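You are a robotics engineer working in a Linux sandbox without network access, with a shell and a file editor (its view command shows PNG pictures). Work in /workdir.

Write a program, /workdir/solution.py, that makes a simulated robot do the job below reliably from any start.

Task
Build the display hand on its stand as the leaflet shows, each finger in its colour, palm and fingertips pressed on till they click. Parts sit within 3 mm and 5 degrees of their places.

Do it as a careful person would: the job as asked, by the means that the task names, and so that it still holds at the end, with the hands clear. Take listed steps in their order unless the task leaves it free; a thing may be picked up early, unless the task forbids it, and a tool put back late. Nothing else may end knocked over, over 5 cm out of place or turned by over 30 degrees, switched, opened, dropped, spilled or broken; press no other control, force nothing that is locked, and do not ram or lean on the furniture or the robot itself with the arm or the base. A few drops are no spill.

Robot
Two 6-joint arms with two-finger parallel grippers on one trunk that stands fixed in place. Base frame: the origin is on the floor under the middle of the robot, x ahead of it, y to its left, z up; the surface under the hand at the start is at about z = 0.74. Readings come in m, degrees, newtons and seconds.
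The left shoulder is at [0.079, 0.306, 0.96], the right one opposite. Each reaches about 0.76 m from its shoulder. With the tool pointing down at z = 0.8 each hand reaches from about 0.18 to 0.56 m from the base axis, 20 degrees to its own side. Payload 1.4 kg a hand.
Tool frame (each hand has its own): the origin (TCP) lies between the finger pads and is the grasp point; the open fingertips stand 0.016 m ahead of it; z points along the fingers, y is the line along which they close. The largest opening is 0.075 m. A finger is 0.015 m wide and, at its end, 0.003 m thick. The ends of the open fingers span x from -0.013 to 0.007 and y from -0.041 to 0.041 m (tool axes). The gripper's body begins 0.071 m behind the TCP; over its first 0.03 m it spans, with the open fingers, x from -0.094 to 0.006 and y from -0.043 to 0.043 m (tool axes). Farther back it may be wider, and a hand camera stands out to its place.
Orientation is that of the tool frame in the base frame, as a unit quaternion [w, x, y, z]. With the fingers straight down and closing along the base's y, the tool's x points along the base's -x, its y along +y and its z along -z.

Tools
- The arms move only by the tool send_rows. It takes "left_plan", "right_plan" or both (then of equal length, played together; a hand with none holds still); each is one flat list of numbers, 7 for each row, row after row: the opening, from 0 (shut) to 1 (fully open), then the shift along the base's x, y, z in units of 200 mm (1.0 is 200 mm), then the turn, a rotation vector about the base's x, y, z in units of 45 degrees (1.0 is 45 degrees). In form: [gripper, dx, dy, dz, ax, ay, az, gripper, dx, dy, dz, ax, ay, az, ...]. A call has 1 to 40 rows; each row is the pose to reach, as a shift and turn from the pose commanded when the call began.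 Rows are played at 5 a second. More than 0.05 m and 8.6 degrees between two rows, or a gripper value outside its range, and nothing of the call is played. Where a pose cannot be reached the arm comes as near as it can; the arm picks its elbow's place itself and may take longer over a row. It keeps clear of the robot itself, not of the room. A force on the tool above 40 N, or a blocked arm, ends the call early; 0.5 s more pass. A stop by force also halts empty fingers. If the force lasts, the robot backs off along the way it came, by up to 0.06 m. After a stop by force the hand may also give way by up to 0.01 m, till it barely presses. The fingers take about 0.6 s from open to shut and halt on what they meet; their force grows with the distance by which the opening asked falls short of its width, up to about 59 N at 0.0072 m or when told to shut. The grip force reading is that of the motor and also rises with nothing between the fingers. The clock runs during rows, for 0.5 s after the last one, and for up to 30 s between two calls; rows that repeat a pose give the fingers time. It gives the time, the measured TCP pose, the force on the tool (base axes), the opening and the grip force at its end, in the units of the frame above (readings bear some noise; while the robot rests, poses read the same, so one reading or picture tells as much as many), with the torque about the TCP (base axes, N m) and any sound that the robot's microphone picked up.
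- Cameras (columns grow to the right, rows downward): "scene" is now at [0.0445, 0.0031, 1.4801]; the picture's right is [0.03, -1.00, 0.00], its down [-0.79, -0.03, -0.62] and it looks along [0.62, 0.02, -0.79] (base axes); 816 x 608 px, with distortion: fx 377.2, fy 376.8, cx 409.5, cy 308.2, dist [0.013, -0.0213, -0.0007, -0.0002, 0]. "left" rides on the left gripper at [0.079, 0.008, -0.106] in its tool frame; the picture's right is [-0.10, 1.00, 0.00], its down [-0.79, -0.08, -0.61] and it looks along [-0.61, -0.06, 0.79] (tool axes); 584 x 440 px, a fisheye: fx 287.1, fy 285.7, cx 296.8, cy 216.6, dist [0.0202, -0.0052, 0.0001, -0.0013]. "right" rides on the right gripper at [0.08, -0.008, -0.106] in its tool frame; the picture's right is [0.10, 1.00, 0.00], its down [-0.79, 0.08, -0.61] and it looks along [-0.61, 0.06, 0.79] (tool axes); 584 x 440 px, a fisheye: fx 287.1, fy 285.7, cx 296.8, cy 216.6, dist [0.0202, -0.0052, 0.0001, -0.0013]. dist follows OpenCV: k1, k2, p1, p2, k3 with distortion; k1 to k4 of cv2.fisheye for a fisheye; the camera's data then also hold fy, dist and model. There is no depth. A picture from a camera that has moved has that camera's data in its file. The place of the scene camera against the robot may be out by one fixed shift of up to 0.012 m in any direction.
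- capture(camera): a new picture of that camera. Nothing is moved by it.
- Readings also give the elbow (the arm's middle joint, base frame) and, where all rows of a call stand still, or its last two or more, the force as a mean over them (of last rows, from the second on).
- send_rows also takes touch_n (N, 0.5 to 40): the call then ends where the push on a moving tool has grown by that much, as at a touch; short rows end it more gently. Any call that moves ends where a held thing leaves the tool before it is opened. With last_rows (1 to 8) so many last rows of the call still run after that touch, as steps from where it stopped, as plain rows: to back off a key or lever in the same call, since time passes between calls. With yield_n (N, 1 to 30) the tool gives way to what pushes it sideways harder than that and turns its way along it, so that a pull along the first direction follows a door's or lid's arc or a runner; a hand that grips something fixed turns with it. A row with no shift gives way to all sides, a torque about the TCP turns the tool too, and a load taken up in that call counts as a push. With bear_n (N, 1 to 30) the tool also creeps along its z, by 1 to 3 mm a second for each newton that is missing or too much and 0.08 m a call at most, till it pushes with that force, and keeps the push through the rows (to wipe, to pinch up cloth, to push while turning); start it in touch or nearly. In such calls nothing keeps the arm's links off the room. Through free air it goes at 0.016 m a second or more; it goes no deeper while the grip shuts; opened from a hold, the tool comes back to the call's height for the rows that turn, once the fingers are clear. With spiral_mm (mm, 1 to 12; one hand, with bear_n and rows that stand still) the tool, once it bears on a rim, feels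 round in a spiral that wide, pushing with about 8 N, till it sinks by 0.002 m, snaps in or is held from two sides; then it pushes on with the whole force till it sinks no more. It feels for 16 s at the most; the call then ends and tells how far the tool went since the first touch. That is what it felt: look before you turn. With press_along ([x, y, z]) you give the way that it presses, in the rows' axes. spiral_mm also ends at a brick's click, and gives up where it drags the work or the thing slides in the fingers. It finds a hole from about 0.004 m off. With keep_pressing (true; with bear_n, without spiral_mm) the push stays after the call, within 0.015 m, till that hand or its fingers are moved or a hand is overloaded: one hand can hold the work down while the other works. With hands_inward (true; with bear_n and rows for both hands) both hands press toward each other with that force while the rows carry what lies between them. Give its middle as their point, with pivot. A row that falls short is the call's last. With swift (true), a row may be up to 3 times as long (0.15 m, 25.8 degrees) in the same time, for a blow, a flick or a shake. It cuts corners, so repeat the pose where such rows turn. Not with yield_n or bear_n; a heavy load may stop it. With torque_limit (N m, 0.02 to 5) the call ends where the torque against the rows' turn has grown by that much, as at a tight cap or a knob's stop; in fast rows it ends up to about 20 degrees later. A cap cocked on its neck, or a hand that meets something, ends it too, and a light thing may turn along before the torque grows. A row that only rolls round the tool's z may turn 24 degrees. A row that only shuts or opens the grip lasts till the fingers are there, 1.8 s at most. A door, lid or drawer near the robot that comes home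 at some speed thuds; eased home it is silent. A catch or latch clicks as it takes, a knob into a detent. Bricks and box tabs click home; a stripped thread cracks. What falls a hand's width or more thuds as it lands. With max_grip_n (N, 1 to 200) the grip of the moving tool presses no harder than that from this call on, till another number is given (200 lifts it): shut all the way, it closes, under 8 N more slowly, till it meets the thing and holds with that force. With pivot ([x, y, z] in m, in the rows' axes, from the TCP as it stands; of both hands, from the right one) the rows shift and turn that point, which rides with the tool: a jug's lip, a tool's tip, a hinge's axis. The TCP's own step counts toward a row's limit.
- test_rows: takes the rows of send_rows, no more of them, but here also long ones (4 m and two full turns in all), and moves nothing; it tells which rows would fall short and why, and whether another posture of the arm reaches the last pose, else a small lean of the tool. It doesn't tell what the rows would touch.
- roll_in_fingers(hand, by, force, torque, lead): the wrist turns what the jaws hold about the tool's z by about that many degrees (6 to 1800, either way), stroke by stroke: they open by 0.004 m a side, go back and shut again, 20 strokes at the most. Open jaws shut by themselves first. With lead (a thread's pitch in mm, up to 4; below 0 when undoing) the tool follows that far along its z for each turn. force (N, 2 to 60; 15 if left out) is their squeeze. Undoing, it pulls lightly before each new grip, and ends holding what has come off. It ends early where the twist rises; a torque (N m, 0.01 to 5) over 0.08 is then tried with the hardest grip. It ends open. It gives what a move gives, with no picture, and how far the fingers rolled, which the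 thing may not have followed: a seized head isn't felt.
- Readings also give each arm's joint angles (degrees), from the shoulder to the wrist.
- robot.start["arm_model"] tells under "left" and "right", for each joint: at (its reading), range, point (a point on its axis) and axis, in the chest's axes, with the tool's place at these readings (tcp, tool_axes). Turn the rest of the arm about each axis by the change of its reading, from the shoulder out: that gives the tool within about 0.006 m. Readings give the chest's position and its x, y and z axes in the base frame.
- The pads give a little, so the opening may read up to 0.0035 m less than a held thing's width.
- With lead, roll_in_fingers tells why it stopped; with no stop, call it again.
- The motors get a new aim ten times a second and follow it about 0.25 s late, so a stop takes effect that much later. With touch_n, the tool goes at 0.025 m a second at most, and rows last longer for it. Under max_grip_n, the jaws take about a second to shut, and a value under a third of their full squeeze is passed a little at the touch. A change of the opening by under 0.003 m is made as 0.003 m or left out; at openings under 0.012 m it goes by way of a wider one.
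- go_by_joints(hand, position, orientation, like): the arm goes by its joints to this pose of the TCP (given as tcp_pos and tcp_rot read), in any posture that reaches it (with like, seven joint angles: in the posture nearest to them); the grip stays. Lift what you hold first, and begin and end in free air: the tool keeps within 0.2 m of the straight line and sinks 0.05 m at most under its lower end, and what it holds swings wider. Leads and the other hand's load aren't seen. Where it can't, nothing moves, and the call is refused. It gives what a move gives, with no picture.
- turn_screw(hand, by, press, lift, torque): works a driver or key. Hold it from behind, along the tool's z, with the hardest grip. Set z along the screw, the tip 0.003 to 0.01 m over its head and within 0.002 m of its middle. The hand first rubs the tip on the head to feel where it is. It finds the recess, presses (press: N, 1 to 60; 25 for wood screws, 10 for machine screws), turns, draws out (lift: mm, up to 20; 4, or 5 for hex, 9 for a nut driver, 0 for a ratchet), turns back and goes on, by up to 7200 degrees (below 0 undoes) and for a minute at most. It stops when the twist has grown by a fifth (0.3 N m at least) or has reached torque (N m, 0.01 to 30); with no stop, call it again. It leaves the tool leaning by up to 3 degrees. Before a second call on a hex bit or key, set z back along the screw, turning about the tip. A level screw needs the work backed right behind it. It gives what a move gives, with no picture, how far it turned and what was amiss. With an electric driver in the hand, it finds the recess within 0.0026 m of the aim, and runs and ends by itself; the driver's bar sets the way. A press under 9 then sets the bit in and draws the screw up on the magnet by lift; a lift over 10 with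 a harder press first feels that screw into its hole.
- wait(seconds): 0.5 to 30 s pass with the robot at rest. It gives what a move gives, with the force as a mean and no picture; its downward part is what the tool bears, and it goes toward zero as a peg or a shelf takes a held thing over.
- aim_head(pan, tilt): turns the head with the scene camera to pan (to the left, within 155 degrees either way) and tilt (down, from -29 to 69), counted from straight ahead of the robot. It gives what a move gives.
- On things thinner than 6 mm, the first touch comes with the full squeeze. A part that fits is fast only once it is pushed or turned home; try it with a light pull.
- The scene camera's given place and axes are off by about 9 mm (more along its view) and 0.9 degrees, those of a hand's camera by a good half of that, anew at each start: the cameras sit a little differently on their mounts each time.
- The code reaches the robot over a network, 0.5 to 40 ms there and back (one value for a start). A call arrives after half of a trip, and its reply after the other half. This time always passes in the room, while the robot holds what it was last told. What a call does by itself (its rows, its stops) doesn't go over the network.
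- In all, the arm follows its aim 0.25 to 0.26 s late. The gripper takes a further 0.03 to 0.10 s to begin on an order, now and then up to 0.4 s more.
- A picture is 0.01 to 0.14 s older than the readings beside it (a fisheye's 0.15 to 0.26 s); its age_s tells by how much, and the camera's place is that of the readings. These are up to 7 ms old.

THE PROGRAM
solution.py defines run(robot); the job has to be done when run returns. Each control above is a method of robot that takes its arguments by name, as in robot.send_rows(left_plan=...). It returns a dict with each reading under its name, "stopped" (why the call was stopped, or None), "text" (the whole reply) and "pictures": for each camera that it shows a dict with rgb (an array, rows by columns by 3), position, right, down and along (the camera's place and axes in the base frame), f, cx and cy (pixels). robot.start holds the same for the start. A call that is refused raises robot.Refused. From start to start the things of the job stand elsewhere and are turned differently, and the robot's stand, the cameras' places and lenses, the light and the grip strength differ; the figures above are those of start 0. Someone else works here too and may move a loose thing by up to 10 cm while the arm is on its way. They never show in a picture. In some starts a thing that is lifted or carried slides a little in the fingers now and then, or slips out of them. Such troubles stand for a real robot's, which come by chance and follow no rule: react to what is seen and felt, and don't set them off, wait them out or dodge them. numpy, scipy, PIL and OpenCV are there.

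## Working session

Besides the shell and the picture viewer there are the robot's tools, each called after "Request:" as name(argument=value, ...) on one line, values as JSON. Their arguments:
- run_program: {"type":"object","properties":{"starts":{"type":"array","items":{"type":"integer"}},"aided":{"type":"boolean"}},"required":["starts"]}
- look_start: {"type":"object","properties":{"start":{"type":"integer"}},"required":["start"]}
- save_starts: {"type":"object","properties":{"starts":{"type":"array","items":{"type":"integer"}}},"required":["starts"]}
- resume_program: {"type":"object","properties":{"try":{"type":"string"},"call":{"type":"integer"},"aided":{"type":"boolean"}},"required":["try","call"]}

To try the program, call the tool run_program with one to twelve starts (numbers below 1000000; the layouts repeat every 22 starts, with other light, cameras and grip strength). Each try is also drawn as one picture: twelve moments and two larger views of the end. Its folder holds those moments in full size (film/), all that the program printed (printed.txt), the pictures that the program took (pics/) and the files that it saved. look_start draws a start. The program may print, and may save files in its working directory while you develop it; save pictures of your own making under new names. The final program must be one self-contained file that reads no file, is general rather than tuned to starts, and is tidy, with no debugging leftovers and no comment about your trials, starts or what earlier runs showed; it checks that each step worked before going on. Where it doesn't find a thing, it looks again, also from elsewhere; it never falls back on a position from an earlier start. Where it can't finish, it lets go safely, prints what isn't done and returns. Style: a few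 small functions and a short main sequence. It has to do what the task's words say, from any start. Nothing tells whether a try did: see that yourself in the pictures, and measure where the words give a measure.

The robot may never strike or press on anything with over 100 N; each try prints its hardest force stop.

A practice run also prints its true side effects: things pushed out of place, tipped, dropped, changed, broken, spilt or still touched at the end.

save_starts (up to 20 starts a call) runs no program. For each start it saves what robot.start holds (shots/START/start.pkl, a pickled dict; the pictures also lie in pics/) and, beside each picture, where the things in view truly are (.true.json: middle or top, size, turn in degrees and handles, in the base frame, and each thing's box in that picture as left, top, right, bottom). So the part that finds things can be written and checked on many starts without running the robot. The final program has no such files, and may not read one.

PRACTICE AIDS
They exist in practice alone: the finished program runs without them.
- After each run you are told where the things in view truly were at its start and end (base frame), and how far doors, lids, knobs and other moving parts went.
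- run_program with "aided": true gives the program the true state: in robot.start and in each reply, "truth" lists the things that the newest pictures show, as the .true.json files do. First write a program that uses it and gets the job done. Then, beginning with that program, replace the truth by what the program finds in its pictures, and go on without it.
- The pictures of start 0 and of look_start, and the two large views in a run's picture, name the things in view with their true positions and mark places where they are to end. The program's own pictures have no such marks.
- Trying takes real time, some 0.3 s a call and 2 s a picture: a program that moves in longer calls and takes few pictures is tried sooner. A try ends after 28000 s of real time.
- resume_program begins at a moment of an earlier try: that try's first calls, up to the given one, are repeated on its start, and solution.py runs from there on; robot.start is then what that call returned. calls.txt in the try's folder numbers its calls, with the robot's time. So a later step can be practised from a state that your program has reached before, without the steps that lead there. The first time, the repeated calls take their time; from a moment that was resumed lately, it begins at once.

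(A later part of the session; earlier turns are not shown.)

```bash
cd /workdir && sed -n 1,330p src/b_see.py
```

```text
# ---------------------------------------------------------------- pictures

WOOD = np.array([215.0, 160, 115])
GAMMA = 1.4
# colour: (range of hue, least saturation, how far outside the true outline its edge shows in px)
COLOURS = {"red": ((-12, 15), 0.68, 0), "orange": ((15, 30), 0.74, 0), "yellow": ((30, 52), 0.72, 0),
           "green": ((75, 135), 0.45, 0), "teal": ((155, 187), 0.45, -0.2), "blue": ((190, 222), 0.45, -0.22),
           "purple": ((255, 335), 0.38, 0), "white": (None, None, -0.1), "dark": (None, None, -0.15)}


def white_balance(rgb):
    """The gains that give the table's wood its standard colour."""
    pixels = rgb[::3, ::3].reshape(-1, 3) + 1.0
    r, g, b = pixels.T
    wood = (r > 90) & (r > 1.08 * g) & (g > 1.02 * b) & (r < 1.9 * g) & (r < 3.2 * b) & (r > 1.3 * b) & (r < 254)
    return (WOOD / np.median(pixels[wood], 0) if wood.sum() > 500 else np.ones(3)).astype(np.float32)


def sample(image, uv):
    uv = uv.astype(np.float32)
    return cv2.remap(image, uv[..., 0], uv[..., 1], cv2.INTER_LINEAR, borderMode=cv2.BORDER_REPLICATE)


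class Picture:
    """One picture with its lens. Points are given in the camera's axes."""

    def __init__(self, shot, gain):
        self.fisheye, self.k = shot["model"] == "fisheye", np.array(shot["dist"], float)
        self.focal, self.centre = np.array([shot["f"], shot["fy"]]), np.array([shot["cx"], shot["cy"]])
        self.size = np.array(shot["rgb"].shape[1::-1])
        self.rgb = shot["rgb"] * gain / np.float32(255)
        self.linear = self.rgb ** np.float32(GAMMA)
        self.hsv = cv2.split(cv2.cvtColor(cv2.GaussianBlur(self.rgb, (0, 0), 0.7), cv2.COLOR_RGB2HSV))
        self.masks = {}

    def pixels(self, X):
        k = self.k
        if self.fisheye:
            r = np.hypot(X[..., 0], X[..., 1]) + 1e-12
            angle = np.arctan2(r, X[..., 2])
            a = np.minimum(angle ** 2, 1.8)
            scale = angle * (1 + a * (k[0] + a * (k[1] + a * (k[2] + a * k[3])))) / r
            return X[..., :2] * scale[..., None] * self.focal + self.centre
        m = X[..., :2] / X[..., 2:]
        a = np.minimum((m * m).sum(-1, keepdims=True), 2.2)
        skew = 2 * m * (m @ k[[3, 2]])[..., None] + a * k[[3, 2]]
        return (m * (1 + a * (k[0] + a * (k[1] + a * k[4]))) + skew) * self.focal + self.centre

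    def rays(self, uv):
        m = (uv - self.centre) / self.focal
        for _ in range(5):
            r = np.linalg.norm(m, axis=-1, keepdims=True) + 1e-12
            ray = np.concatenate([m / r * np.sin(r), np.cos(r)] if self.fisheye else [m, np.ones_like(r)], -1)
            m = m + (uv - self.pixels(ray)) / self.focal
        return unit(ray)

    def slopes(self, X, normals):
        """How far the pixels of X move along their normals for each twist of the thing."""
        moved = self.pixels(X + 1e-5 * np.eye(3)[:, None]) - self.pixels(X)
        g = (moved * normals).sum(-1).T / 1e-5
        return np.hstack([g, np.cross(X, g)])

    def shows(self, uv):
        inside = ((uv > 5) & (uv < self.size - 6)).all(-1)
        return inside & (np.linalg.norm(uv - self.centre, axis=-1) < (290 if self.fisheye else np.inf))

    def mask(self, colour, lax=False):
        """Where a colour shows; if lax, also where it may show in shade or sheen."""
        if (colour, lax) not in self.masks:
            hue, saturation, value = self.hsv
            if colour == "dark":
                mask = (value < 0.45) & (saturation * value < 0.16)
            elif colour == "white":
                mask = (value > 0.42 - 0.12 * lax) * np.clip((0.42 - saturation) / 0.14, 0, 1)
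            elif colour == "wood":
                mask = (hue > 12) & (hue < 42) & (saturation > 0.25) & (saturation < 0.72) & (value > 0.35)
            else:
                (low, high), least, _ = COLOURS[colour]
                wider, paler, darkest = (6, 0.05, 0.12) if high < 60 else (25, 0.25, 0.06)
                mask = (hue - low + wider * lax) % 360 < high - low + 2 * wider * lax
                mask &= (saturation > least - paler * lax) & (value > darkest)
            self.masks[colour, lax] = mask.astype(np.float32)
        return self.masks[colour, lax]

    def blobs(self, colour):
        """The middle and the area of each patch of a colour."""
        mask = cv2.morphologyEx(self.mask(colour), cv2.MORPH_CLOSE, np.ones((3, 3)))
        outlines = cv2.findContours(mask.astype(np.uint8), cv2.RETR_LIST, cv2.CHAIN_APPROX_NONE)[0]
        moments = [cv2.moments(o) for o in outlines if cv2.contourArea(o, True) < -10]
        return [(np.array([m["m10"], m["m01"]]) / m["m00"], m["m00"]) for m in moments]

    def outline(self, corners):
        """Points along the outline of a convex piece, their pixels and their outward normals."""
        ahead = unit(corners.mean(0))
        depth = corners @ ahead
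        if depth.min() < 0.005 or ahead[2] < 0.3:
            return np.zeros((0, 3)), np.zeros((0, 2)), np.zeros((0, 2))
        right = unit(np.array([ahead[2], 0, -ahead[0]]))
        flat = corners @ np.array([right, np.cross(ahead, right)]).T / depth[:, None] * self.focal[0]
        start = cv2.convexHull(flat.astype(np.float32), returnPoints=False)[:, 0]
        end = np.roll(start, -1)
        run = np.r_[0, np.cumsum(np.linalg.norm(flat[end] - flat[start], axis=1) + 1e-9)]
        count = int(np.clip(run[-1] / 2.5, 20, 200))
        at = np.interp((np.arange(count) + 0.5) / count * run[-1], run, np.arange(len(run)))
        first, last = corners[start[at.astype(int)]], corners[end[at.astype(int)]]
        return self.along(first + (last - first) * (at % 1)[:, None], last - first)

    def along(self, X, tangents):
        uv = self.pixels(X)
        return X, uv, unit(self.pixels(X + 1e-4 * unit(tangents)) - uv)[:, ::-1] * (1, -1)

    def match(self, colour, uv, normals, reach):
        """The shift at which an outline best holds a colour and has none of it outside, and how well."""
        step = max(1, reach / 14)
        shifts = np.mgrid[-reach:reach + 0.1:step, -reach:reach + 0.1:step].reshape(2, -1).T
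        band = np.clip(np.ptp(uv, axis=0).max() / 12, 1.5, 3 + step) * normals
        at, mask = uv + shifts[:, None], self.mask(colour)
        scores = (sample(mask, at - band) - sample(mask, at + band)).mean(1)
        near = scores >= scores.max() - 0.03
        near &= np.linalg.norm(shifts - shifts[scores.argmax()], axis=1) <= 3 * step
        return scores.max(), shifts[near].mean(0)

    def edges(self, colour, uv, normals, reach):
        """How far out along each normal the edge of a colour lies; nan where there is none."""
        t = np.arange(-reach - 2, reach + 2.01, 0.5)
        line = uv[:, None] + normals[:, None] * t[:, None]
        profile, member = sample(self.linear, line), sample(self.mask(colour), line)
        inner = (profile * member[..., None]).sum((0, 1)) / (member.sum() + 1e-9)
        outer = profile[:, -2:].mean(1)
        contrast = unit(inner + 1e-9) * (colour != "dark") - outer / np.sqrt((outer ** 2).sum(1, keepdims=True) + 0.01)
        level = (profile * unit(contrast + 1e-9)[:, None]).sum(2)
        fall = cv2.filter2D(level, -1, np.array([[1, 2, 2, 0, -2, -2, -1]]) / 5)[:, 3:-3]
        crests = fall[:, 1:-1] * (fall[:, 1:-1] >= np.maximum(fall[:, :-2], fall[:, 2:]))
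        k = (crests * (1 - 0.4 * (t[4:-4] / (reach + 0.5)) ** 2)).argmax(1) + 1
        rows = np.arange(len(k))
        before, peak, after = fall[rows, k - 1], fall[rows, k], fall[rows, k + 1]
        offset = t[k + 3] + np.clip((before - after) / np.minimum(before - 2 * peak + after, -1e-9) / 4, -0.5, 0.5)
        held = sample(self.mask(colour, lax=True), uv[:, None] + normals[:, None] * (offset[:, None] - (2, 3))[..., None]).max(1)
        sound = (crests[rows, k - 1] > 0.02) & (held > 0.4)
        return np.where(sound, offset - COLOURS[colour][2], np.nan)


# ---------------------------------------------------------------- the filter

class Belief:
    """Mean and covariance of the small corrections to all poses and to the arms' models."""

    def __init__(self):
        self.x, self.P = np.zeros(0), np.zeros((0, 0))

    def block(self, spread):
        first = len(self.x)
        self.x, self.P = np.pad(self.x, (0, len(spread))), np.pad(self.P, (0, len(spread)))
        self.fade(slice(first, len(self.x)), 0, spread)
        return slice(first, len(self.x))

    def fade(self, block, keep, spread):
        """Keeps a share of what is known of a block and adds noise to it."""
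        self.x[block] *= keep
        self.P[block] *= keep
        self.P[:, block] *= keep
        self.P[block, block] += np.diag(np.square(spread))

    def fuse(self, prior, H, b):
        """One Gauss-Newton step from a prior, with evidence H, b linearised at the present mean."""
        x, P = prior
        used = np.flatnonzero(np.diag(H))
        H = H[np.ix_(used, used)]
        gain = np.linalg.solve(np.eye(len(used)) + H @ P[np.ix_(used, used)], H @ P[used])
        P = P - P[:, used] @ gain
        self.P = (P + P.T) / 2
        self.x = x + self.P[:, used] @ (b[used] + H @ (self.x - x)[used])


class Node:
    """A frame that rides on a parent, or on the room; the filter corrects it about a pivot."""

    def __init__(self, belief):
        self.belief, self.block = belief, belief.block(np.zeros(6))
        self.parent, self.pivot, self.rest = None, np.eye(4), np.eye(4)

    def put(self, parent, T, spread, pivot=None):
        """Sets the frame anew in its parent's axes; spread is in mm and degrees."""
        self.parent, self.pivot = parent, frame(T[:3, 3] if pivot is None else pivot)
        self.rest = inverse(self.pivot) @ T
        self.loosen(spread, keep=0)

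    def loosen(self, spread, keep=1):
        self.belief.fade(self.block, keep, np.multiply(spread, [MM] * 3 + [DEG] * 3))

    def local(self):
        x = self.belief.x[self.block]
        return self.pivot @ frame(x[:3], turn(*x[3:])) @ self.rest

    def pose(self):
        return self.parent.pose() @ self.local() if self.parent else self.local()

    def twists(self):
        """The frame's twist in the room for each of the filter's corrections."""
        J = self.parent.twists() if self.parent else np.zeros((6, len(self.belief.x)))
        pivot = self.pivot @ frame(self.belief.x[self.block][:3])
        J[:, self.block] = adjoint(self.parent.pose() @ pivot if self.parent else pivot)
        return J


class ArmModel:
    """Where a tool truly is: its readings corrected for the base, joint offsets, flex, play and a passing rest."""
    FLEX = np.radians([0, 0.04, 0.02, 0.5, 0.7, 0])
    REST = np.radians([0.08, 0.06, 0.06, 0.12, 0.12, 0.15])

    def __init__(self, belief, hand, q):
        self.belief, self.hand, self.q, self.sides = belief, hand, q, np.zeros(6)
        self.base = belief.block([10 * MM] * 3 + [1 * DEG] * 2)
        self.errors = belief.block(np.r_[[2 * DEG] * 6, np.radians([0, 0.08, 0.1, 0.3, 0.5, 0.5]), [0.15 * DEG] * 6, self.REST])
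        self.moved_to(q)

    def moved_to(self, q):
        keep = 0.9 * np.exp(-np.linalg.norm(q - self.q) / 0.4)
        self.belief.fade(slice(self.errors.stop - 6, self.errors.stop), keep, self.REST * np.sqrt(1 - keep ** 2))
        self.q, self.torque, self.sides = q, gravity_torque(self.hand, q), self.sides_at(q)

    def came_from(self, q):
        """Notes the way by which the joints made the last stretch to their readings."""
        now, self.q = self.q, q
        self.q, self.sides = now, self.sides_at(now)

    def sides_at(self, q):
        """On which side of its play each joint lies: where gravity holds it, else behind its last motion."""
        trailing = np.clip(self.sides - (q - self.q) / (0.15 * DEG), -1, 1)
        return np.clip(trailing + gravity_torque(self.hand, q) / 0.08, -1, 1)

    def slack(self, torque, sides):
        offset, flex, play, rest = self.belief.x[self.errors].reshape(4, 6)
        return offset + (self.FLEX + flex) * torque + play * sides + rest

    def footing(self):
        x, at = self.belief.x[self.base], shoulder(self.hand)
        return frame(at + x[:3], turn(*x[3:])) @ frame(-at)

    def pose(self):
        return self.footing() @ forward(self.hand, self.q + self.slack(self.torque, self.sides))[0]

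    def twists(self):
        _, points, axes = forward(self.hand, self.q + self.slack(self.torque, self.sides))
        joints = adjoint(self.footing()) @ np.hstack([np.cross(points, axes), axes]).T
        J = np.zeros((6, len(self.belief.x)))
        J[:, self.base] = adjoint(frame(apply(self.footing(), shoulder(self.hand))))[:, :5]
        J[:, self.errors] = np.hstack([joints, joints * self.torque, joints * self.sides, joints])
        return J

    def solids(self, width, from_hand):
        """The arm's pieces and their poses; from its own hand camera only the gripper shows."""
        T, points, _ = forward(self.hand, self.q + self.slack(self.torque, self.sides))
        placed = [(solid, T @ frame([0, side * width / 2, 0])) for side in (1, -1) for solid in FINGER_SOLIDS[side]]
        placed += [(solid, T) for solid in GRIPPER_SOLIDS[:1 if from_hand else None]]
        for link, a, b in zip([] if from_hand else LINK_SOLIDS, points[1:], points[2:]):
            placed.append((link, frame(a, turn(z=heading(b - a)) @ turn(y=np.arccos(unit(b - a)[2])))))
        return [(solid, self.footing() @ T) for solid, T in placed]

    def readings_for(self, T, exact=True):
        """The joint readings at which the tool is truly at T; None beyond the arm's length."""
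        q = joints_for(self.hand, inverse(self.footing()) @ T)
        if q is None or not exact:
            return None if q is None else q - self.slack(0, 0)
        torque = gravity_torque(self.hand, q)
        return q - self.slack(torque, self.sides_at(q - self.slack(torque, self.sides)))


class Thing(Node):
    """A part of the kit. Its frame lies under its middle, with z up as it stands in the finished hand."""

    def __init__(self, belief, name, colour, solids):
        super().__init__(belief)
        self.name, self.colour, self.solids = name, colour, solids
        self.skin = np.vstack([solid.skin() for solid in solids])
        self.radius, self.height = solids[0].corners[:, 1].max(), solids[0].corners[:, 2].max()
        self.round = len(solids) == 1
        self.known = self.lost = False
        self.judged_from = np.inf

    def middle(self):
        return apply(self.pose(), self.solids[0].middle)

    def resting_poses(self, fallen):
        """The ways it can lie on the table with its middle over the origin."""
        yaws = np.arange(0, 360, 15 if self.round else 6) * DEG
        turns = [np.eye(3)] if self.round else [turn(z=yaw) for yaw in yaws]
        if self.round and (fallen or self.colour == "blue"):
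            turns += [turn(z=yaw) @ turn(y=np.pi / 2) for yaw in yaws]
        middle, corners = self.solids[0].middle, self.solids[0].corners
        return [frame(np.r_[-(R @ middle)[:2], TABLE - (corners @ R[2]).min()], R) for R in turns]

    def stop_poses(self):
        """The ways to set it down between two grips: upright, or lying if it lies now."""
        poses = self.resting_poses(True)
        if not self.round:
            return poses[::5]
        return poses[:1] + (poses[1::3] if self.pose()[2, 2] < 0.5 else [])

    def unsettle(self, mm):
        """Allows for its having slid by some mm: on the table, on its pin or between the fingers."""
        if self.parent is None:
            spins = min(mm * 0.04 / self.solids[0].reach, 10) * (not self.round or abs(self.pose()[2, 2]) < 0.5)
            self.loosen([mm, mm, 0, 0, 0, spins])
        elif isinstance(self.parent, Thing):
            self.loosen(np.multiply(mm, [0.1, 0.1, 1, 0.1, 0.1, 0 if self.round else 0.5]))
        else:
            self.loosen(np.multiply(mm, [1, 0.1, 1, 0.2, 2, 0.2]))

    def lay(self, T, spread=10):
        """Takes it to rest on the table at about T."""
        self.put(None, T, [0, 0, 0.1, 0, 0, 0], apply(T, self.solids[0].middle))
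        self.unsettle(spread)
        self.known, self.lost, self.judged_from = True, False, np.inf


class Sight:
    """Finds the things in one picture and corrects the filter by their outlines."""

    def __init__(self, belief, things, picture, camera, screens):
        self.belief, self.things, self.picture, self.camera, self.screens = belief, things, picture, camera, screens
        self.fits, self.expected = {}, set()

    def solids_in_view(self):
        view = inverse(self.camera.pose())
        placed = [(thing, view @ thing.pose()) for thing in self.things if thing.known and not thing.lost]
        return [(thing, solid, T) for thing, T in placed for solid in thing.solids] + [(None, *s) for s in self.screens]
```

```bash
cd /workdir && sed -n 330,600p src/b_see.py
```

```text
    def contour(self, thing, T, solids):
        """The unhidden part of a thing's outline at T, and what share of the whole that is."""
        pieces = [(s, self.picture.outline(apply(T, s.corners))) for s in thing.solids if not s.shiny]
        X, uv, normals = (np.vstack(column) for column in zip(*(piece for _, piece in pieces)))
        owner = np.concatenate([np.full(len(piece[0]), thing.solids.index(s)) for s, piece in pieces])
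        seen, outer = self.picture.shows(uv), np.ones(len(uv), bool)
        if seen.any():
            rays, depth = self.picture.rays(uv + 2 * normals), np.linalg.norm(X, axis=1)
            for index, solid in enumerate(thing.solids if not thing.round else []):
                outer &= (owner == index) | np.isinf(solid.entered_at(inverse(T)[:3, 3], rays @ T[:3, :3]))
            nearest, alike = np.full(len(uv), np.inf), np.zeros(len(uv), bool)
            for other, solid, S in solids:
                middle = apply(S, solid.middle)
                if other is not thing and (middle @ middle - (rays @ middle).max() ** 2) < solid.reach ** 2:
                    entry = solid.entered_at(inverse(S)[:3, 3], rays @ S[:3, :3])
                    colour = "white" if solid.shiny else other.colour if other else "dark"
                    alike[entry < nearest], nearest = colour == thing.colour, np.minimum(nearest, entry)
            seen &= ~alike & (nearest > depth + 1 * MM)
        seen &= outer
        return X[seen], uv[seen], normals[seen], seen.sum() / max(outer.sum(), 1)

    def relative(self, thing):
        view = inverse(self.camera.pose())
        return view @ thing.pose(), adjoint(view) @ (thing.twists() - self.camera.twists())

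    def sight_roughly(self):
        """Looks for each thing, the largest first, as far around its place as the filter leaves open."""
        eye, found, solids = self.camera.pose()[:3, 3], [], self.solids_in_view()
        known = [thing for thing in self.things if thing.known and not thing.lost]
        for thing in sorted(known, key=lambda t: np.linalg.norm(t.middle() - eye) / t.solids[0].reach):
            T, J = self.relative(thing)
            X, uv, normals, share = self.contour(thing, T, solids)
            if share < 0.3 or len(uv) < 12 or np.linalg.norm(T[:3, 3]) > (0.55 if self.picture.fisheye else 2):
                continue
            if share > 0.7:
                self.expected.add(thing)
            G = self.picture.slopes(np.tile(X.mean(0), (2, 1)), np.eye(2)) @ J
            doubt = np.sqrt(np.linalg.eigvalsh(G @ self.belief.P @ G.T)[1])
            score, shift = self.picture.match(thing.colour, uv, normals, np.clip(3.5 * doubt, 2, 60))
            if score > (0.55 if doubt > 3 else 0.4) and (share > 0.55 or doubt < 3):
                found.append(thing)
                if doubt > 1:
                    weight = (1 + 0.015 * np.ptp(uv, axis=0).max()) ** -2
                    self.belief.fuse((self.belief.x, self.belief.P), weight * G.T @ G, weight * G.T @ shift)
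                    solids = self.solids_in_view()
        return found

    def evidence(self, colour, X, uv, normals, reach):
        """What the edges near an outline say of its twist, allowing for an unknown blur and shift; and their fit."""
        offsets = self.picture.edges(colour, uv, normals, reach)
        trust = np.where((apply(self.camera.pose(), X)[:, 2] < TABLE + 3 * MM) & (colour == "dark"), 0.2, 1)
        weights = trust * np.nan_to_num(1 / (1 + (offsets / (0.4 * reach)) ** 2) ** 2)
        A = np.hstack([self.picture.slopes(X, normals), normals, np.ones((len(X), 1))])
        weighted = A.T * weights / 0.5 ** 2
        H, b = weighted @ A + np.diag([0] * 6 + [0.2 ** -2] * 3), weighted @ np.nan_to_num(offsets)
        K = H[:6, 6:] @ np.linalg.inv(H[6:, 6:])
        return H[:6, :6] - K @ H[6:, :6], b[:6] - K @ b[6:], weights.sum() / trust.sum()

    def sight_closely(self, things, prior, reaches=(5, 3, 2, 2)):
        for reach in reaches:
            H, b, solids, self.fits = np.zeros_like(prior[1]), np.zeros_like(prior[0]), self.solids_in_view(), {}
            for thing in things:
                T, J = self.relative(thing)
                X, uv, normals, _ = self.contour(thing, T, solids)
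                if len(uv) >= 10:
                    Ht, bt, self.fits[thing] = self.evidence(thing.colour, X, uv, normals, reach)
                    H, b = H + J.T @ Ht @ J, b + J.T @ bt
            self.belief.fuse(prior, H, b)

    def try_pose(self, thing, T, solids):
        """Slides and spins a pose on the table till its outline lies on the picture's edges."""
        view = inverse(self.camera.pose())
        for reach in (4, 3, 2, 2):
            X, uv, normals, share = self.contour(thing, view @ T, solids)
            if share < 0.55 or len(uv) < 10:
                return 0, T
            H, b, fit = self.evidence(thing.colour, X, uv, normals, reach)
            pivot = frame(apply(T, thing.solids[0].middle))
            J = adjoint(view @ pivot)[:, [0, 1, 2, 5]]
            x = np.linalg.solve(J.T @ H @ J + np.diag([1e4, 1e4, 1e5, 30]), J.T @ b)
            T = pivot @ frame(x[:3], turn(z=x[3])) @ inverse(pivot) @ T
        return fit if sample(self.picture.mask("wood"), uv[None] + 4 * normals).mean() > 0.4 else 0, T

    def candidates(self, thing, fallen):
        """(fit, pose) for each patch of its colour that could be this thing lying on the table."""
        camera, solids = self.camera.pose(), self.solids_in_view()
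        rests, out = thing.resting_poses(fallen), []
        for middle, area in self.picture.blobs(thing.colour):
            ray = camera[:3, :3] @ self.picture.rays(middle)
            span = (TABLE + thing.height / 2 - camera[2, 3]) / min(ray[2], -1e-3)
            spot, size = camera[:3, 3] + span * ray, thing.solids[0].reach / span * self.picture.focal[0]
            if not (0.25 < area / size ** 2 < 8 and 0.1 < spot[0] < 0.9 and abs(spot[1]) < 0.75):
                continue
            guesses = []
            for rest in rests:
                T = frame(np.r_[spot[:2], 0]) @ rest
                _, uv, normals, share = self.contour(thing, inverse(camera) @ T, [])
                if share > 0.55:
                    score, shift = self.picture.match(thing.colour, uv, normals, np.ceil(0.3 * size))
                    ray = camera[:3, :3] @ self.picture.rays(middle + shift)
                    moved = camera[:3, 3] + (spot[2] - camera[2, 3]) / ray[2] * ray
                    guesses.append((score, frame(moved - spot) @ T))
            guesses = sorted((g for g in guesses if g[0] > 0.4), key=lambda g: -g[0])[:6]
            out += sorted((self.try_pose(thing, T, solids) for _, T in guesses), key=lambda c: -c[0])[:1]
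        return out

    def recover(self, missing, fallen):
        """Gives patches that nothing explains to the missing things that they fit best."""
        offers = [(fit, thing, T) for thing in missing for fit, T in self.candidates(thing, fallen) if fit > 0.55]
        near = lambda thing, T: 0.1 * min(np.linalg.norm((thing.pose() - T)[:2, 3]), 0.2) / 0.2 * thing.known
        found = []
        for fit, thing, T in sorted(offers, key=lambda o: near(*o[1:]) - o[0]):
            spot = apply(T, thing.solids[0].middle)
            if thing.name == "stand" and thing.known:
                if np.linalg.norm(thing.middle() - spot) > 0.15:
                    continue
                T = T @ frame(R=turn(z=np.pi * (T[:3, 0] @ thing.pose()[:3, 0] < 0)))
            if thing not in found and all(np.linalg.norm(other.middle() - spot) > 0.75 * (other.radius + thing.radius)
                                          for other in self.things if other.known and not other.lost and other.parent is not thing):
                T[2, 3] = TABLE - (thing.solids[0].corners @ T[2, :3]).min()
                thing.lay(T, 20)
                found.append(thing)
        return found

    def reconsider(self, thing):
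        """Tries the other ways in which a fingertip may lie, once it is seen from nearer than before."""
        distance, solids = np.linalg.norm(thing.middle() - self.camera.pose()[:3, 3]), self.solids_in_view()
        if distance < 0.85 * thing.judged_from:
            spot = frame(thing.middle() * (1, 1, 0))
            tried = [self.try_pose(thing, T, solids) for T in [thing.pose()] + [spot @ T for T in thing.resting_poses(True)[::3]]]
            fit, T = max(tried, key=lambda t: t[0])
            if fit > tried[0][0] + 0.02 and fit > 0.6 and T[:3, 2] @ thing.pose()[:3, 2] < 0.97:
                thing.lay(T, 3)
                self.sight_closely([thing], (self.belief.x.copy(), self.belief.P.copy()), (2, 2))
            thing.judged_from = distance if fit > 0.6 else thing.judged_from

    def study(self, fallen=False):
        """Corrects the filter by all that shows, looks for what is missing, and tells how well each thing fits."""
        for slack in (4, 0):
            prior = self.belief.x.copy(), self.belief.P.copy()
            found = self.sight_roughly()
            self.sight_closely(found, prior)
            doubtful = [thing for thing in self.things if self.fits.get(thing, thing not in self.expected) < 0.45]
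            if not (doubtful and slack):
                break
            self.belief.x, self.belief.P = prior
            for thing in doubtful:
                thing.unsettle(slack)
        if any(thing in self.fits for thing in doubtful):
            self.sight_closely([thing for thing in found if thing not in doubtful], prior, (2, 2))
        fits = self.fits
        for thing in self.things:
            if thing in self.expected and thing.parent is None:
                thing.lost = thing not in found
                if thing.colour == "blue" and thing in found:
                    self.reconsider(thing)
        found = self.recover([thing for thing in self.things if thing.lost or not thing.known], fallen)
        if found:
            self.sight_closely(found, (self.belief.x.copy(), self.belief.P.copy()), (3, 2))
        self.fits = {**fits, **self.fits}
        for thing in self.fits:
            thing.unsettle(0.1)
        return self.fits

    def upright_card(self):
        """Points over the leaflet, whose foot is the lower edge of a large white patch at the back."""
        mask = cv2.morphologyEx((self.picture.mask("white") > 0.5).astype(np.uint8), cv2.MORPH_CLOSE, np.ones((5, 5)))
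        cv2.drawContours(mask, cv2.findContours(mask, cv2.RETR_EXTERNAL, cv2.CHAIN_APPROX_SIMPLE)[0], -1, 1, -1)
        mask = cv2.morphologyEx(mask, cv2.MORPH_OPEN, np.ones((61, 31)))
        camera = self.camera.pose()
        rays = self.picture.rays(np.argwhere(mask[:-1, ::4] > mask[1:, ::4])[:, ::-1] * (4.0, 1)) @ camera[:3, :3].T
        feet = camera[:3, 3] + rays * (TABLE - camera[2, 3]) / rays[:, 2:]
        feet = feet[(feet[:, 0] > 0.55) & (feet[:, 0] < 0.95) & (abs(feet[:, 1]) < 0.7)]
        return (feet[:, None] + np.arange(0, 0.26, 0.01)[:, None] * UP).reshape(-1, 3)

    def measure_mount(self, width):
        """Corrects a hand camera's place on its gripper by the outline of the two open fingers."""
        at = np.arange(0.1, len(FINGER) - 1, 0.125)
        steps = np.diff(FINGER, axis=0)[at.astype(int)]
        points = (FINGER[at.astype(int)] + steps * (at % 1)[:, None]) * MM + (0, width / 2, 0)
        points, steps = np.vstack([points, points * (1, -1, 1)]), np.vstack([-steps, steps * (1, -1, 1)])
        prior, view = (self.belief.x.copy(), self.belief.P.copy()), inverse(self.camera.local())
        X, _, normals = self.picture.along(apply(view, points), steps @ view[:3, :3].T)
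        shifts = np.mgrid[-16:17:2, -16:17:2, -20:21:2].reshape(3, -1).T * MM
        uv = self.picture.pixels(X[::2] - (shifts @ view[:3, :3].T)[:, None])
        light = np.minimum(cv2.GaussianBlur(self.picture.hsv[2], (0, 0), 1.5), 0.6)
        scores = (sample(light, uv + 3 * normals[::2]) - sample(light, uv - 3 * normals[::2])).mean(1)
        self.belief.x[self.camera.block][:3] += shifts[(scores - 0.4 * np.linalg.norm(shifts, axis=1)).argmax()]
        for reach in (5, 3, 2, 2):
            view = inverse(self.camera.local())
            H, b, fit = self.evidence("dark", *self.picture.along(apply(view, points), steps @ view[:3, :3].T), reach)
            J = adjoint(inverse(self.camera.pose())) @ (self.camera.parent.twists() - self.camera.twists())
            self.belief.fuse(prior, J.T @ H @ J, J.T @ b)
        return fit


def kit(belief):
    """All things of the job, by name."""
    things = [Thing(belief, "stand", "dark", STAND_SHAPE), Thing(belief, "cuff", "teal", CUFF_SHAPE),
              Thing(belief, "wrist ring", "dark", RING_SHAPE), Thing(belief, "palm", "white", PALM_SHAPE)]
    for colour, (_, _, lengths) in DIGITS.items():
        things += [Thing(belief, f"{kind} {colour} segment", colour, [bead(diameter, length, 2)])
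                   for kind, diameter, length in zip(("long", "short"), (20.8, 19.05), lengths)]
    things += [Thing(belief, f"fingertip {n + 1}", "blue", TIP_SHAPE) for n in range(len(DIGITS))]
    return {thing.name: thing for thing in things}


def tool_reading(reading, hand):
    w, x, y, z = reading[hand + "_tcp_rot"]
    return frame(reading[hand + "_tcp_pos"], Rotation.from_quat([x, y, z, w]).as_matrix())


def joint_reading(reading, hand):
    """The joint angles, sharpened by the finer reading of the tool's position."""
    sign = -SIDE[hand]
    q = np.radians(np.delete(reading[hand + "_joint angles"], 2) - (0, 0, 0, 0, 90, 0)) * (sign, 1, 1, 1, sign, sign)
    T, points, axes = forward(hand, q)
    J = np.cross(axes, T[:3, 3] - points).T
    return q + J.T @ np.linalg.solve(J @ J.T + 0.02 * np.eye(3), reading[hand + "_tcp_pos"] - T[:3, 3])


def camera_reading(shot):
    U, _, V = np.linalg.svd(np.array([shot["right"], shot["down"], shot["along"]]).T)
    return frame(shot["position"], U @ V)


class World:
    """All that is known of the things, the arms and the cameras."""

    def __init__(self, robot):
        self.robot, self.belief, self.fallen = robot, Belief(), False
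        self.reading = start = robot.start
        shots = start["pictures"]
        self.things, self.fixtures = kit(self.belief), np.zeros((0, 3))
        self.gains = {name: white_balance(shot["rgb"]) for name, shot in shots.items()}
        self.cameras = {name: Node(self.belief) for name in shots}
        self.cameras["scene"].put(None, camera_reading(shots["scene"]), [10, 10, 10, 0.7, 0.7, 0.7])
        self.arms = {hand: ArmModel(self.belief, hand, joint_reading(start, hand)) for hand in SIDE}
        for hand, arm in self.arms.items():
            mount = inverse(tool_reading(start, hand)) @ camera_reading(shots[hand])
            self.cameras[hand].put(arm, mount, [5, 5, 5, 0.3, 0.3, 0.3])
            self.sight(hand, shots[hand]).measure_mount(start[hand + "_width"])

    def take(self, reading):
        self.reading = reading
        for hand, arm in self.arms.items():
            q = joint_reading(reading, hand)
            if abs(q - arm.q).max() > 0.05 * DEG:
                arm.moved_to(q)

    def cloud(self, without=None):
        """Points all over the things that the arms have to keep clear of."""
        return np.vstack([self.fixtures] + [apply(t.pose(), t.skin) for t in self.things.values() if t.known and t is not without])

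    def look(self, name):
        return self.sight(name).study(self.fallen)

    def sight(self, name, shot=None):
        shot = shot or self.robot.capture(camera=name)["pictures"][name]
        view = inverse(self.cameras[name].pose())
        screens = [(solid, view @ T) for hand, arm in self.arms.items() for solid, T in arm.solids(self.reading[hand + "_width"], hand == name)]
        return Sight(self.belief, list(self.things.values()), Picture(shot, self.gains[name]), self.cameras[name], screens)
```

```bash
cd /workdir && cat src/c_move.py src/d_plan.py
```

```text
# ---------------------------------------------------------------- clearance

def stacked_planes(solids):
    most = max(len(solid.planes) for solid in solids)
    return np.array([np.resize(solid.planes, (most, 4)) for solid in solids], np.float32)


TOOL_PLANES = stacked_planes(FINGER_SOLIDS[1] + GRIPPER_SOLIDS)
BODY_CORNERS = np.vstack([solid.corners for solid in GRIPPER_SOLIDS])
FINGER_CORNERS = np.vstack([solid.corners for solid in FINGER_SOLIDS[1] + FINGER_SOLIDS[-1]])


def clearance(T, width, cloud, margin=0.0):
    """How near a tool at T comes to a cloud of points, up to 30 mm; all but the fingers count margin nearer."""
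    local = (cloud - T[:3, 3]) @ T[:3, :3]
    local[:, 1] = abs(local[:, 1])
    local = local[(local[:, 1] < 0.09) & (abs(local[:, 0]) < 0.13) & (local[:, 2] < 0.046)].astype(np.float32)
    if not len(local):
        return 0.03
    planes, fingers = TOOL_PLANES.copy(), len(FINGER_PIECES)
    planes[:fingers, :, 3] -= planes[:fingers, :, 1] * width / 2
    planes[fingers:, :, 3] -= margin
    return min((planes[..., :3] @ local.T + planes[..., 3:]).max(1).min(), 0.03)


def height_over_table(T, margin=0.0):
    return min((FINGER_CORNERS @ T[2, :3]).min(), (BODY_CORNERS @ T[2, :3]).min() - margin) + T[2, 3] - TABLE


def link_clearance(points, cloud):
    """How near the wrist and forearm come to a cloud of points."""
    middles = np.array([points[4], points[3], 0.7 * points[3] + 0.3 * points[2]])
    high = cloud[cloud[:, 2] > middles[:, 2].min() - 0.08]
    return np.linalg.norm(high[:, None] - middles, axis=2).min(initial=0.08) - 0.05


def raised(T, height):
    return frame(height * UP) @ T


# ---------------------------------------------------------------- moving

class Stuck(Exception):
    """The job can't go on."""


class Arm:
    """Moves one arm through joint angles, allowing for its joints' friction and give."""
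    LAG = np.radians([0.17, 0.39, 0.35, 0.26, 0.27, 0.27])
    GIVE = ArmModel.FLEX + 1 / np.array([80, 80, 80, 15, 15, 15])

    def __init__(self, robot, world, hand):
        self.robot, self.world, self.hand, self.model = robot, world, hand, world.arms[hand]
        self.aim, self.opening, self.load = self.model.q, OPEN, None
        self.parking = np.radians([75 * SIDE[hand], -5, 100, 65, 0, 0])

    def read(self, name):
        return self.world.reading[f"{self.hand}_{name}"]

    def pose(self):
        return self.model.pose()

    def reach(self, T, spare=3 * DEG):
        """The joint readings for a true tool pose, or None if it lies too near the arm's limits."""
        q = self.model.readings_for(T, exact=False)
        return q if q is not None and (q > LOWEST + spare).all() and (q < HIGHEST - spare).all() and q[2] > 25 * DEG else None

    def send(self, path, rest=1, step=0.03):
        """Plays a path of joint aims as rows; true if all were played."""
        aims = [self.aim]
        for q in path:
            aims += list(np.linspace(aims[-1], q, self.steps(aims[-1], q, step) + 1)[1:])
        aims += aims[-1:] * rest
        for first in range(0, len(aims) - 1, 24):
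            start, *poses = (forward(self.hand, q)[0] for q in aims[first:first + 25])
            rows = [(self.opening / OPEN, *(T - start)[:3, 3] / 0.2, *rotvec(T @ inverse(start)) / (45 * DEG)) for T in poses]
            reply = self.robot.send_rows(**{self.hand + "_plan": np.ravel(rows).tolist()})
            self.world.take(reply)
            if reply["stopped"] or "short" in reply["text"] or "out of reach" in reply["text"]:
                self.aim = self.model.q
                return False
        self.aim = aims[-1]
        return True

    def follow(self, path, step):
        """Goes through free air along joint readings and ends at rest on the last."""
        motion = path[-1] - ([self.model.q] + list(path))[-2]
        lead = np.where(abs(motion) > 0.05 * DEG, self.LAG * np.sign(motion), self.aim - self.model.q)
        if not self.send(list(path[:-1]) + [path[-1] + lead], 1, step):
            return False
        self.model.came_from(path[-1] - motion)
        self.aim = self.model.q + np.clip(self.aim - self.model.q, -4 * self.LAG, 4 * self.LAG)
        return True

    def steps(self, a, b, step):
        poses = [forward(self.hand, q)[0] for q in np.linspace(a, b, 5)]
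        shares = [max(np.linalg.norm((B - A)[:3, 3]) / step, np.linalg.norm(rotvec(B @ inverse(A))) / (7 * DEG))
                  for A, B in zip(poses, poses[1:])]
        return max(1, int(np.ceil(4 * max(shares))))

    def line(self, T, step=0.015):
        """Goes straight to a true tool pose."""
        start = self.pose()
        shift, spin = (T - start)[:3, 3], rotvec(T @ inverse(start))
        shares = np.linspace(0, 1, int(np.linalg.norm(shift) / step) + 2)[1:]
        path = [self.model.readings_for(frame(start[:3, 3] + s * shift, turn(*s * spin) @ start[:3, :3])) for s in shares]
        path = [np.clip(q, LOWEST, HIGHEST) for q in itertools.takewhile(lambda q: q is not None, path)]
        return bool(path) and self.follow(path, 1.5 * step) and len(path) == len(shares)

    def levers(self, point):
        """How a point in the room moves with each joint."""
        _, points, axes = forward(self.hand, self.model.q + self.model.slack(self.model.torque, self.model.sides))
        return np.cross(axes @ self.model.footing()[:3, :3].T, point - apply(self.model.footing(), points))

    def shift(self, change):
        """Turns some joints a little while friction holds the others."""
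        q, sign = self.model.q, np.sign(change)
        gap = self.aim - q
        return self.send([q + np.where(sign, change + sign * np.maximum(self.LAG, sign * gap), 0.6 * gap)])

    def nudge(self, point, target, within, dipping=False):
        """Brings a point of the tool to a target by the fewest and finest joints; true if it was there already.

        With dipping it only has to be where the shoulder alone would lower it onto the target.
        """
        for tries in range(4):
            here = apply(self.pose(), point)
            levers = self.levers(here)
            flatten = np.eye(3) - np.outer(levers[1], UP) / levers[1, 2] * dipping
            miss, offers = flatten @ (target - here), []
            if np.linalg.norm(miss) < within:
                break
            for joints in (list(c) for n in (1, 2, 3) for c in itertools.combinations(range(6), n)):
                A, change = np.vstack([flatten @ levers[joints].T, 0.2 * levers[joints, 2], 0.015 * np.eye(len(joints))]), np.zeros(6)
                change[joints], residual = np.linalg.lstsq(A, np.pad(miss, (0, len(A) - 3)), rcond=None)[:2]
                offers.append((residual.sum() + np.square(A * 0.13 * DEG).sum(), change))
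            self.shift(min(offers, key=lambda offer: offer[0])[1])
        return tries == 0

    def dip(self, point, depth):
        """Lowers a point of the tool by the shoulder alone, which hardly lets it stray."""
        return self.shift(-depth / self.levers(apply(self.pose(), point))[1, 2] * (np.arange(6) == 1))

    def press(self, point, forces):
        """Pushes straight down at a point of the tool, harder and harder till it is heard to click home."""
        start, give = self.model.q, self.GIVE * -self.levers(apply(self.pose(), point))[:, 2]
        for force in forces:
            whole = self.send([start + force * give], step=0.01)
            clicked = any(sound in self.world.reading["text"] for sound in ("click", "snap"))
            if clicked or not whole:
                break
        self.send([(start + self.model.q) / 2], step=0.015)
        return clicked

    def grip(self, opening):
        self.opening = float(np.clip(opening, 0, OPEN))
        self.send([self.aim])

    def room(self, q, cloud):
        """The clearance of the arm and its load at some joint readings."""
        T, points, _ = forward(self.hand, q + self.model.slack(0, 0))
        T, points = self.model.footing() @ T, apply(self.model.footing(), points)
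        room = min(clearance(T, max(self.opening, self.read("width")), cloud), height_over_table(T), link_clearance(points, cloud))
        if self.load:
            held = T @ self.load.local()
            near = apply(inverse(held), cloud)
            near = near[np.linalg.norm(near, axis=1) < self.load.height + 0.1]
            room = min([room, apply(held, self.load.skin)[:, 2].min() - TABLE]
                       + [solid.distances(near).max(1).min(initial=1) for solid in self.load.solids[:2]])
        return room

    def travel(self, goal):
        """Goes to joint readings by the shortest of some ways that lead clear over everything."""
        start, cloud = self.model.q, self.world.cloud(self.load)
        lifts = np.radians([(0, -a, b, -c, 0, 0) for a, b, c in
                            ((0, 0, 0), (10, 0, 0), (20, 0, 0), (20, 20, 0), (20, 0, 20), (35, 10, 0), (35, 35, 0), (50, 30, 10))])
        wanted = min(0.02, self.room(start, cloud) - 1 * MM, self.room(goal, cloud) - 1 * MM)
        best = -np.inf, None
        for out, back in sorted(itertools.product(lifts, lifts), key=lambda pair: abs(np.array(pair)).sum()):
            path = [start] + [np.clip(q, LOWEST + 2 * DEG, HIGHEST - 2 * DEG) for q in (start + out, goal + back)] + [goal]
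            room = np.inf
            for q in (q for a, b in zip(path, path[1:]) for q in np.linspace(a, b, int(abs(b - a).max() / (2 * DEG)) + 1)[1:]):
                room = min(room, self.room(q, cloud))
                if room <= best[0]:
                    break
            best = max(best, (room, path), key=lambda way: way[0])
            if room >= wanted:
                break
        path = [q for a, q in zip(best[1], best[1][1:]) if abs(q - a).max() > 1e-6]
        return not path or self.follow(path, 0.03 if self.load else 0.045)

    def park(self):
        if abs(self.model.q - self.parking).max() > 3 * DEG:
            self.travel(self.parking)


# ---------------------------------------------------------------- planning

GRIP_POINT = np.array([0, 0, 12 * MM])
HOVER = 45 * MM
LEANS = range(-90, 91, 10)
SPINS = range(0, 360, 15)


class Grip(NamedTuple):
    """A way to hold a thing: across an axis at x, the fingers leaning from it; a lean of None holds it by its ends."""
    hand: str
    x: float
    lean: int
    spin: int


class Place(NamedTuple):
    """A pose of a thing, reached straight down from rise above it; it may be let go up to spare too high."""
    T: np.ndarray
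    rise: float = HOVER
    spare: float = 0
    play: float = 14 * MM


class Way(NamedTuple):
    """How a grip works out at a place: its cost, the tool's pose there and the height at which to let go."""
    cost: float
    tool: np.ndarray
    height: float
    place: Place


def holds(thing):
    """For each x and lean: the point that is gripped, and the width there."""
    if not thing.round:
        pins = [(x, foot + sum(lengths) + PIN_STUB) for x, foot, lengths in DIGITS.values() if abs(x) < 20]
        return {(x, lean): (np.array([x, 0, top - 10]) * MM, 2 * PIN_RADIUS * MM) for x, top in pins for lean in LEANS}
    height = 10 * MM if thing.colour in ("blue", "teal") else max(10 * MM, thing.height - 8 * MM)
    across = {(0, lean): (height * UP, 2 * thing.radius) for lean in LEANS}
    return {**across, (0, None): (thing.height / 2 * UP, thing.height)}


def posture_cost(q, tool):
    margin = np.minimum(q - LOWEST, HIGHEST - q) / DEG
    cramped = np.square(np.clip(1 - margin / (15, 15, 40, 15, 20, 20), 0, 1)).sum()
    return cramped + 0.25 * (np.arccos(-tool[2, 2].clip(-1, 1)) ** 2 + 0.5 * q[4] ** 2 + 0.25 * q[5] ** 2)


def shaft(tool, width, place, cloud):
    """The least height over a place that the tool gets down to in the clear, and its clearance on the way."""
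    lowest, room = None, 1
    for height in np.linspace(place.rise, 0, int(place.rise / (8 * MM)) + 2):
        T = raised(tool, height)
        here = min(clearance(T, width + place.play, cloud, 3 * MM), height_over_table(T, 2 * MM))
        if here < (3 if lowest is not None and lowest <= place.spare else 1) * MM and here < place.play / 2 - 0.6 * MM:
            break
        lowest, room = height, min(room, here)
    return lowest, room


def ways(arms, thing, place, cloud, tipped=False):
    """The best way for each grip that serves at a place. If tipped, a thing held far aslant is set down on its rim."""
    cloud = np.vstack([cloud, apply(place.T, thing.skin)])
    cloud = cloud[np.linalg.norm((cloud - place.T[:3, 3])[:, :2], axis=1) < 0.25]
    found = {}
    for (x, lean), (point, width) in holds(thing).items():
        tilt = np.sign(lean) * np.clip(abs(lean) - (45 if lean > 0 else 30), 0, 20) * DEG if tipped and lean else 0
        axes = turn(x=np.pi / 2) if lean is None else tool_axes(0, lean * DEG)
        hold = frame(thing.radius * abs(np.sin(tilt)) * UP, turn(y=tilt)) @ frame(point, axes) @ frame(-GRIP_POINT)
        tools = [(spin, place.T @ frame(point * (1, 0, 0), turn(z=spin * DEG)) @ frame(-point * (1, 0, 0)) @ hold) for spin in SPINS]
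        tools = [(spin, tool) for spin, tool in tools if abs(tool[2, 1]) < 0.1 and height_over_table(raised(tool, place.spare)) > 0]
        for arm in arms:
            reached = [(arm.reach(tool), arm.reach(raised(tool, place.rise)), spin, tool) for spin, tool in tools]
            reached = [(max(posture_cost(low, tool), posture_cost(high, tool)), spin, tool, low)
                       for low, high, spin, tool in reached if low is not None and high is not None]
            for cost, spin, tool, q in sorted(reached, key=lambda r: r[0]):
                grip = Grip(arm.hand, x, lean, None if thing.round else spin)
                if grip in found and found[grip].cost <= cost:
                    break
                height, room = shaft(tool, width, place, cloud)
                if height is not None and height <= place.spare and link_clearance(forward(arm.hand, q)[1], cloud) > 0:
                    cost += np.clip(1 - room / (0.4 * place.play + 1 * MM), 0, 1) + 8 * height + abs(tilt)
                    if grip not in found or cost < found[grip].cost:
                        found[grip] = Way(cost, tool, height, place)
    return found


def cheapest(offers):
    """Keeps the cheapest way for each grip."""
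    return dict(sorted(offers, key=lambda offer: -offer[1].cost))


def plan(arms, thing, goals, spots, cloud):
    """The first move of the cheapest route of a thing to one of its goals: grip, way to take it, way to put it."""
    def best():
        grip = min(take.keys() & put.keys(), key=lambda g: take[g].cost + put[g].cost, default=None)
        return (take[grip].cost + put[grip].cost, (grip, take[grip], put[grip])) if grip else (np.inf, None)

    regrip = 2.5
    take = ways(arms, thing, Place(thing.pose()), cloud)
    put = cheapest(offer for goal in goals for offer in ways(arms, thing, goal, cloud).items())
    stops = [Place(frame(np.r_[spot, 0]) @ rest) for spot in spots for rest in thing.stop_poses()] if take and put else []
    if best()[0] > regrip and stops:
        leave = [ways(arms, thing, stop, cloud) for stop in stops]
        arrive = [ways(arms, thing, stop, cloud, True) if thing.round and stop.T[2, 2] > 0.5 else w for stop, w in zip(stops, leave)]
        for _ in range(3):
            onward = [min((w[g].cost + put[g].cost for g in w.keys() & put.keys()), default=None) for w in leave]
            put = cheapest(list(put.items()) + [(grip, way._replace(cost=way.cost + regrip + rest))
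                                                for w, rest in zip(arrive, onward) if rest is not None for grip, way in w.items()])
    return best()[1]
```

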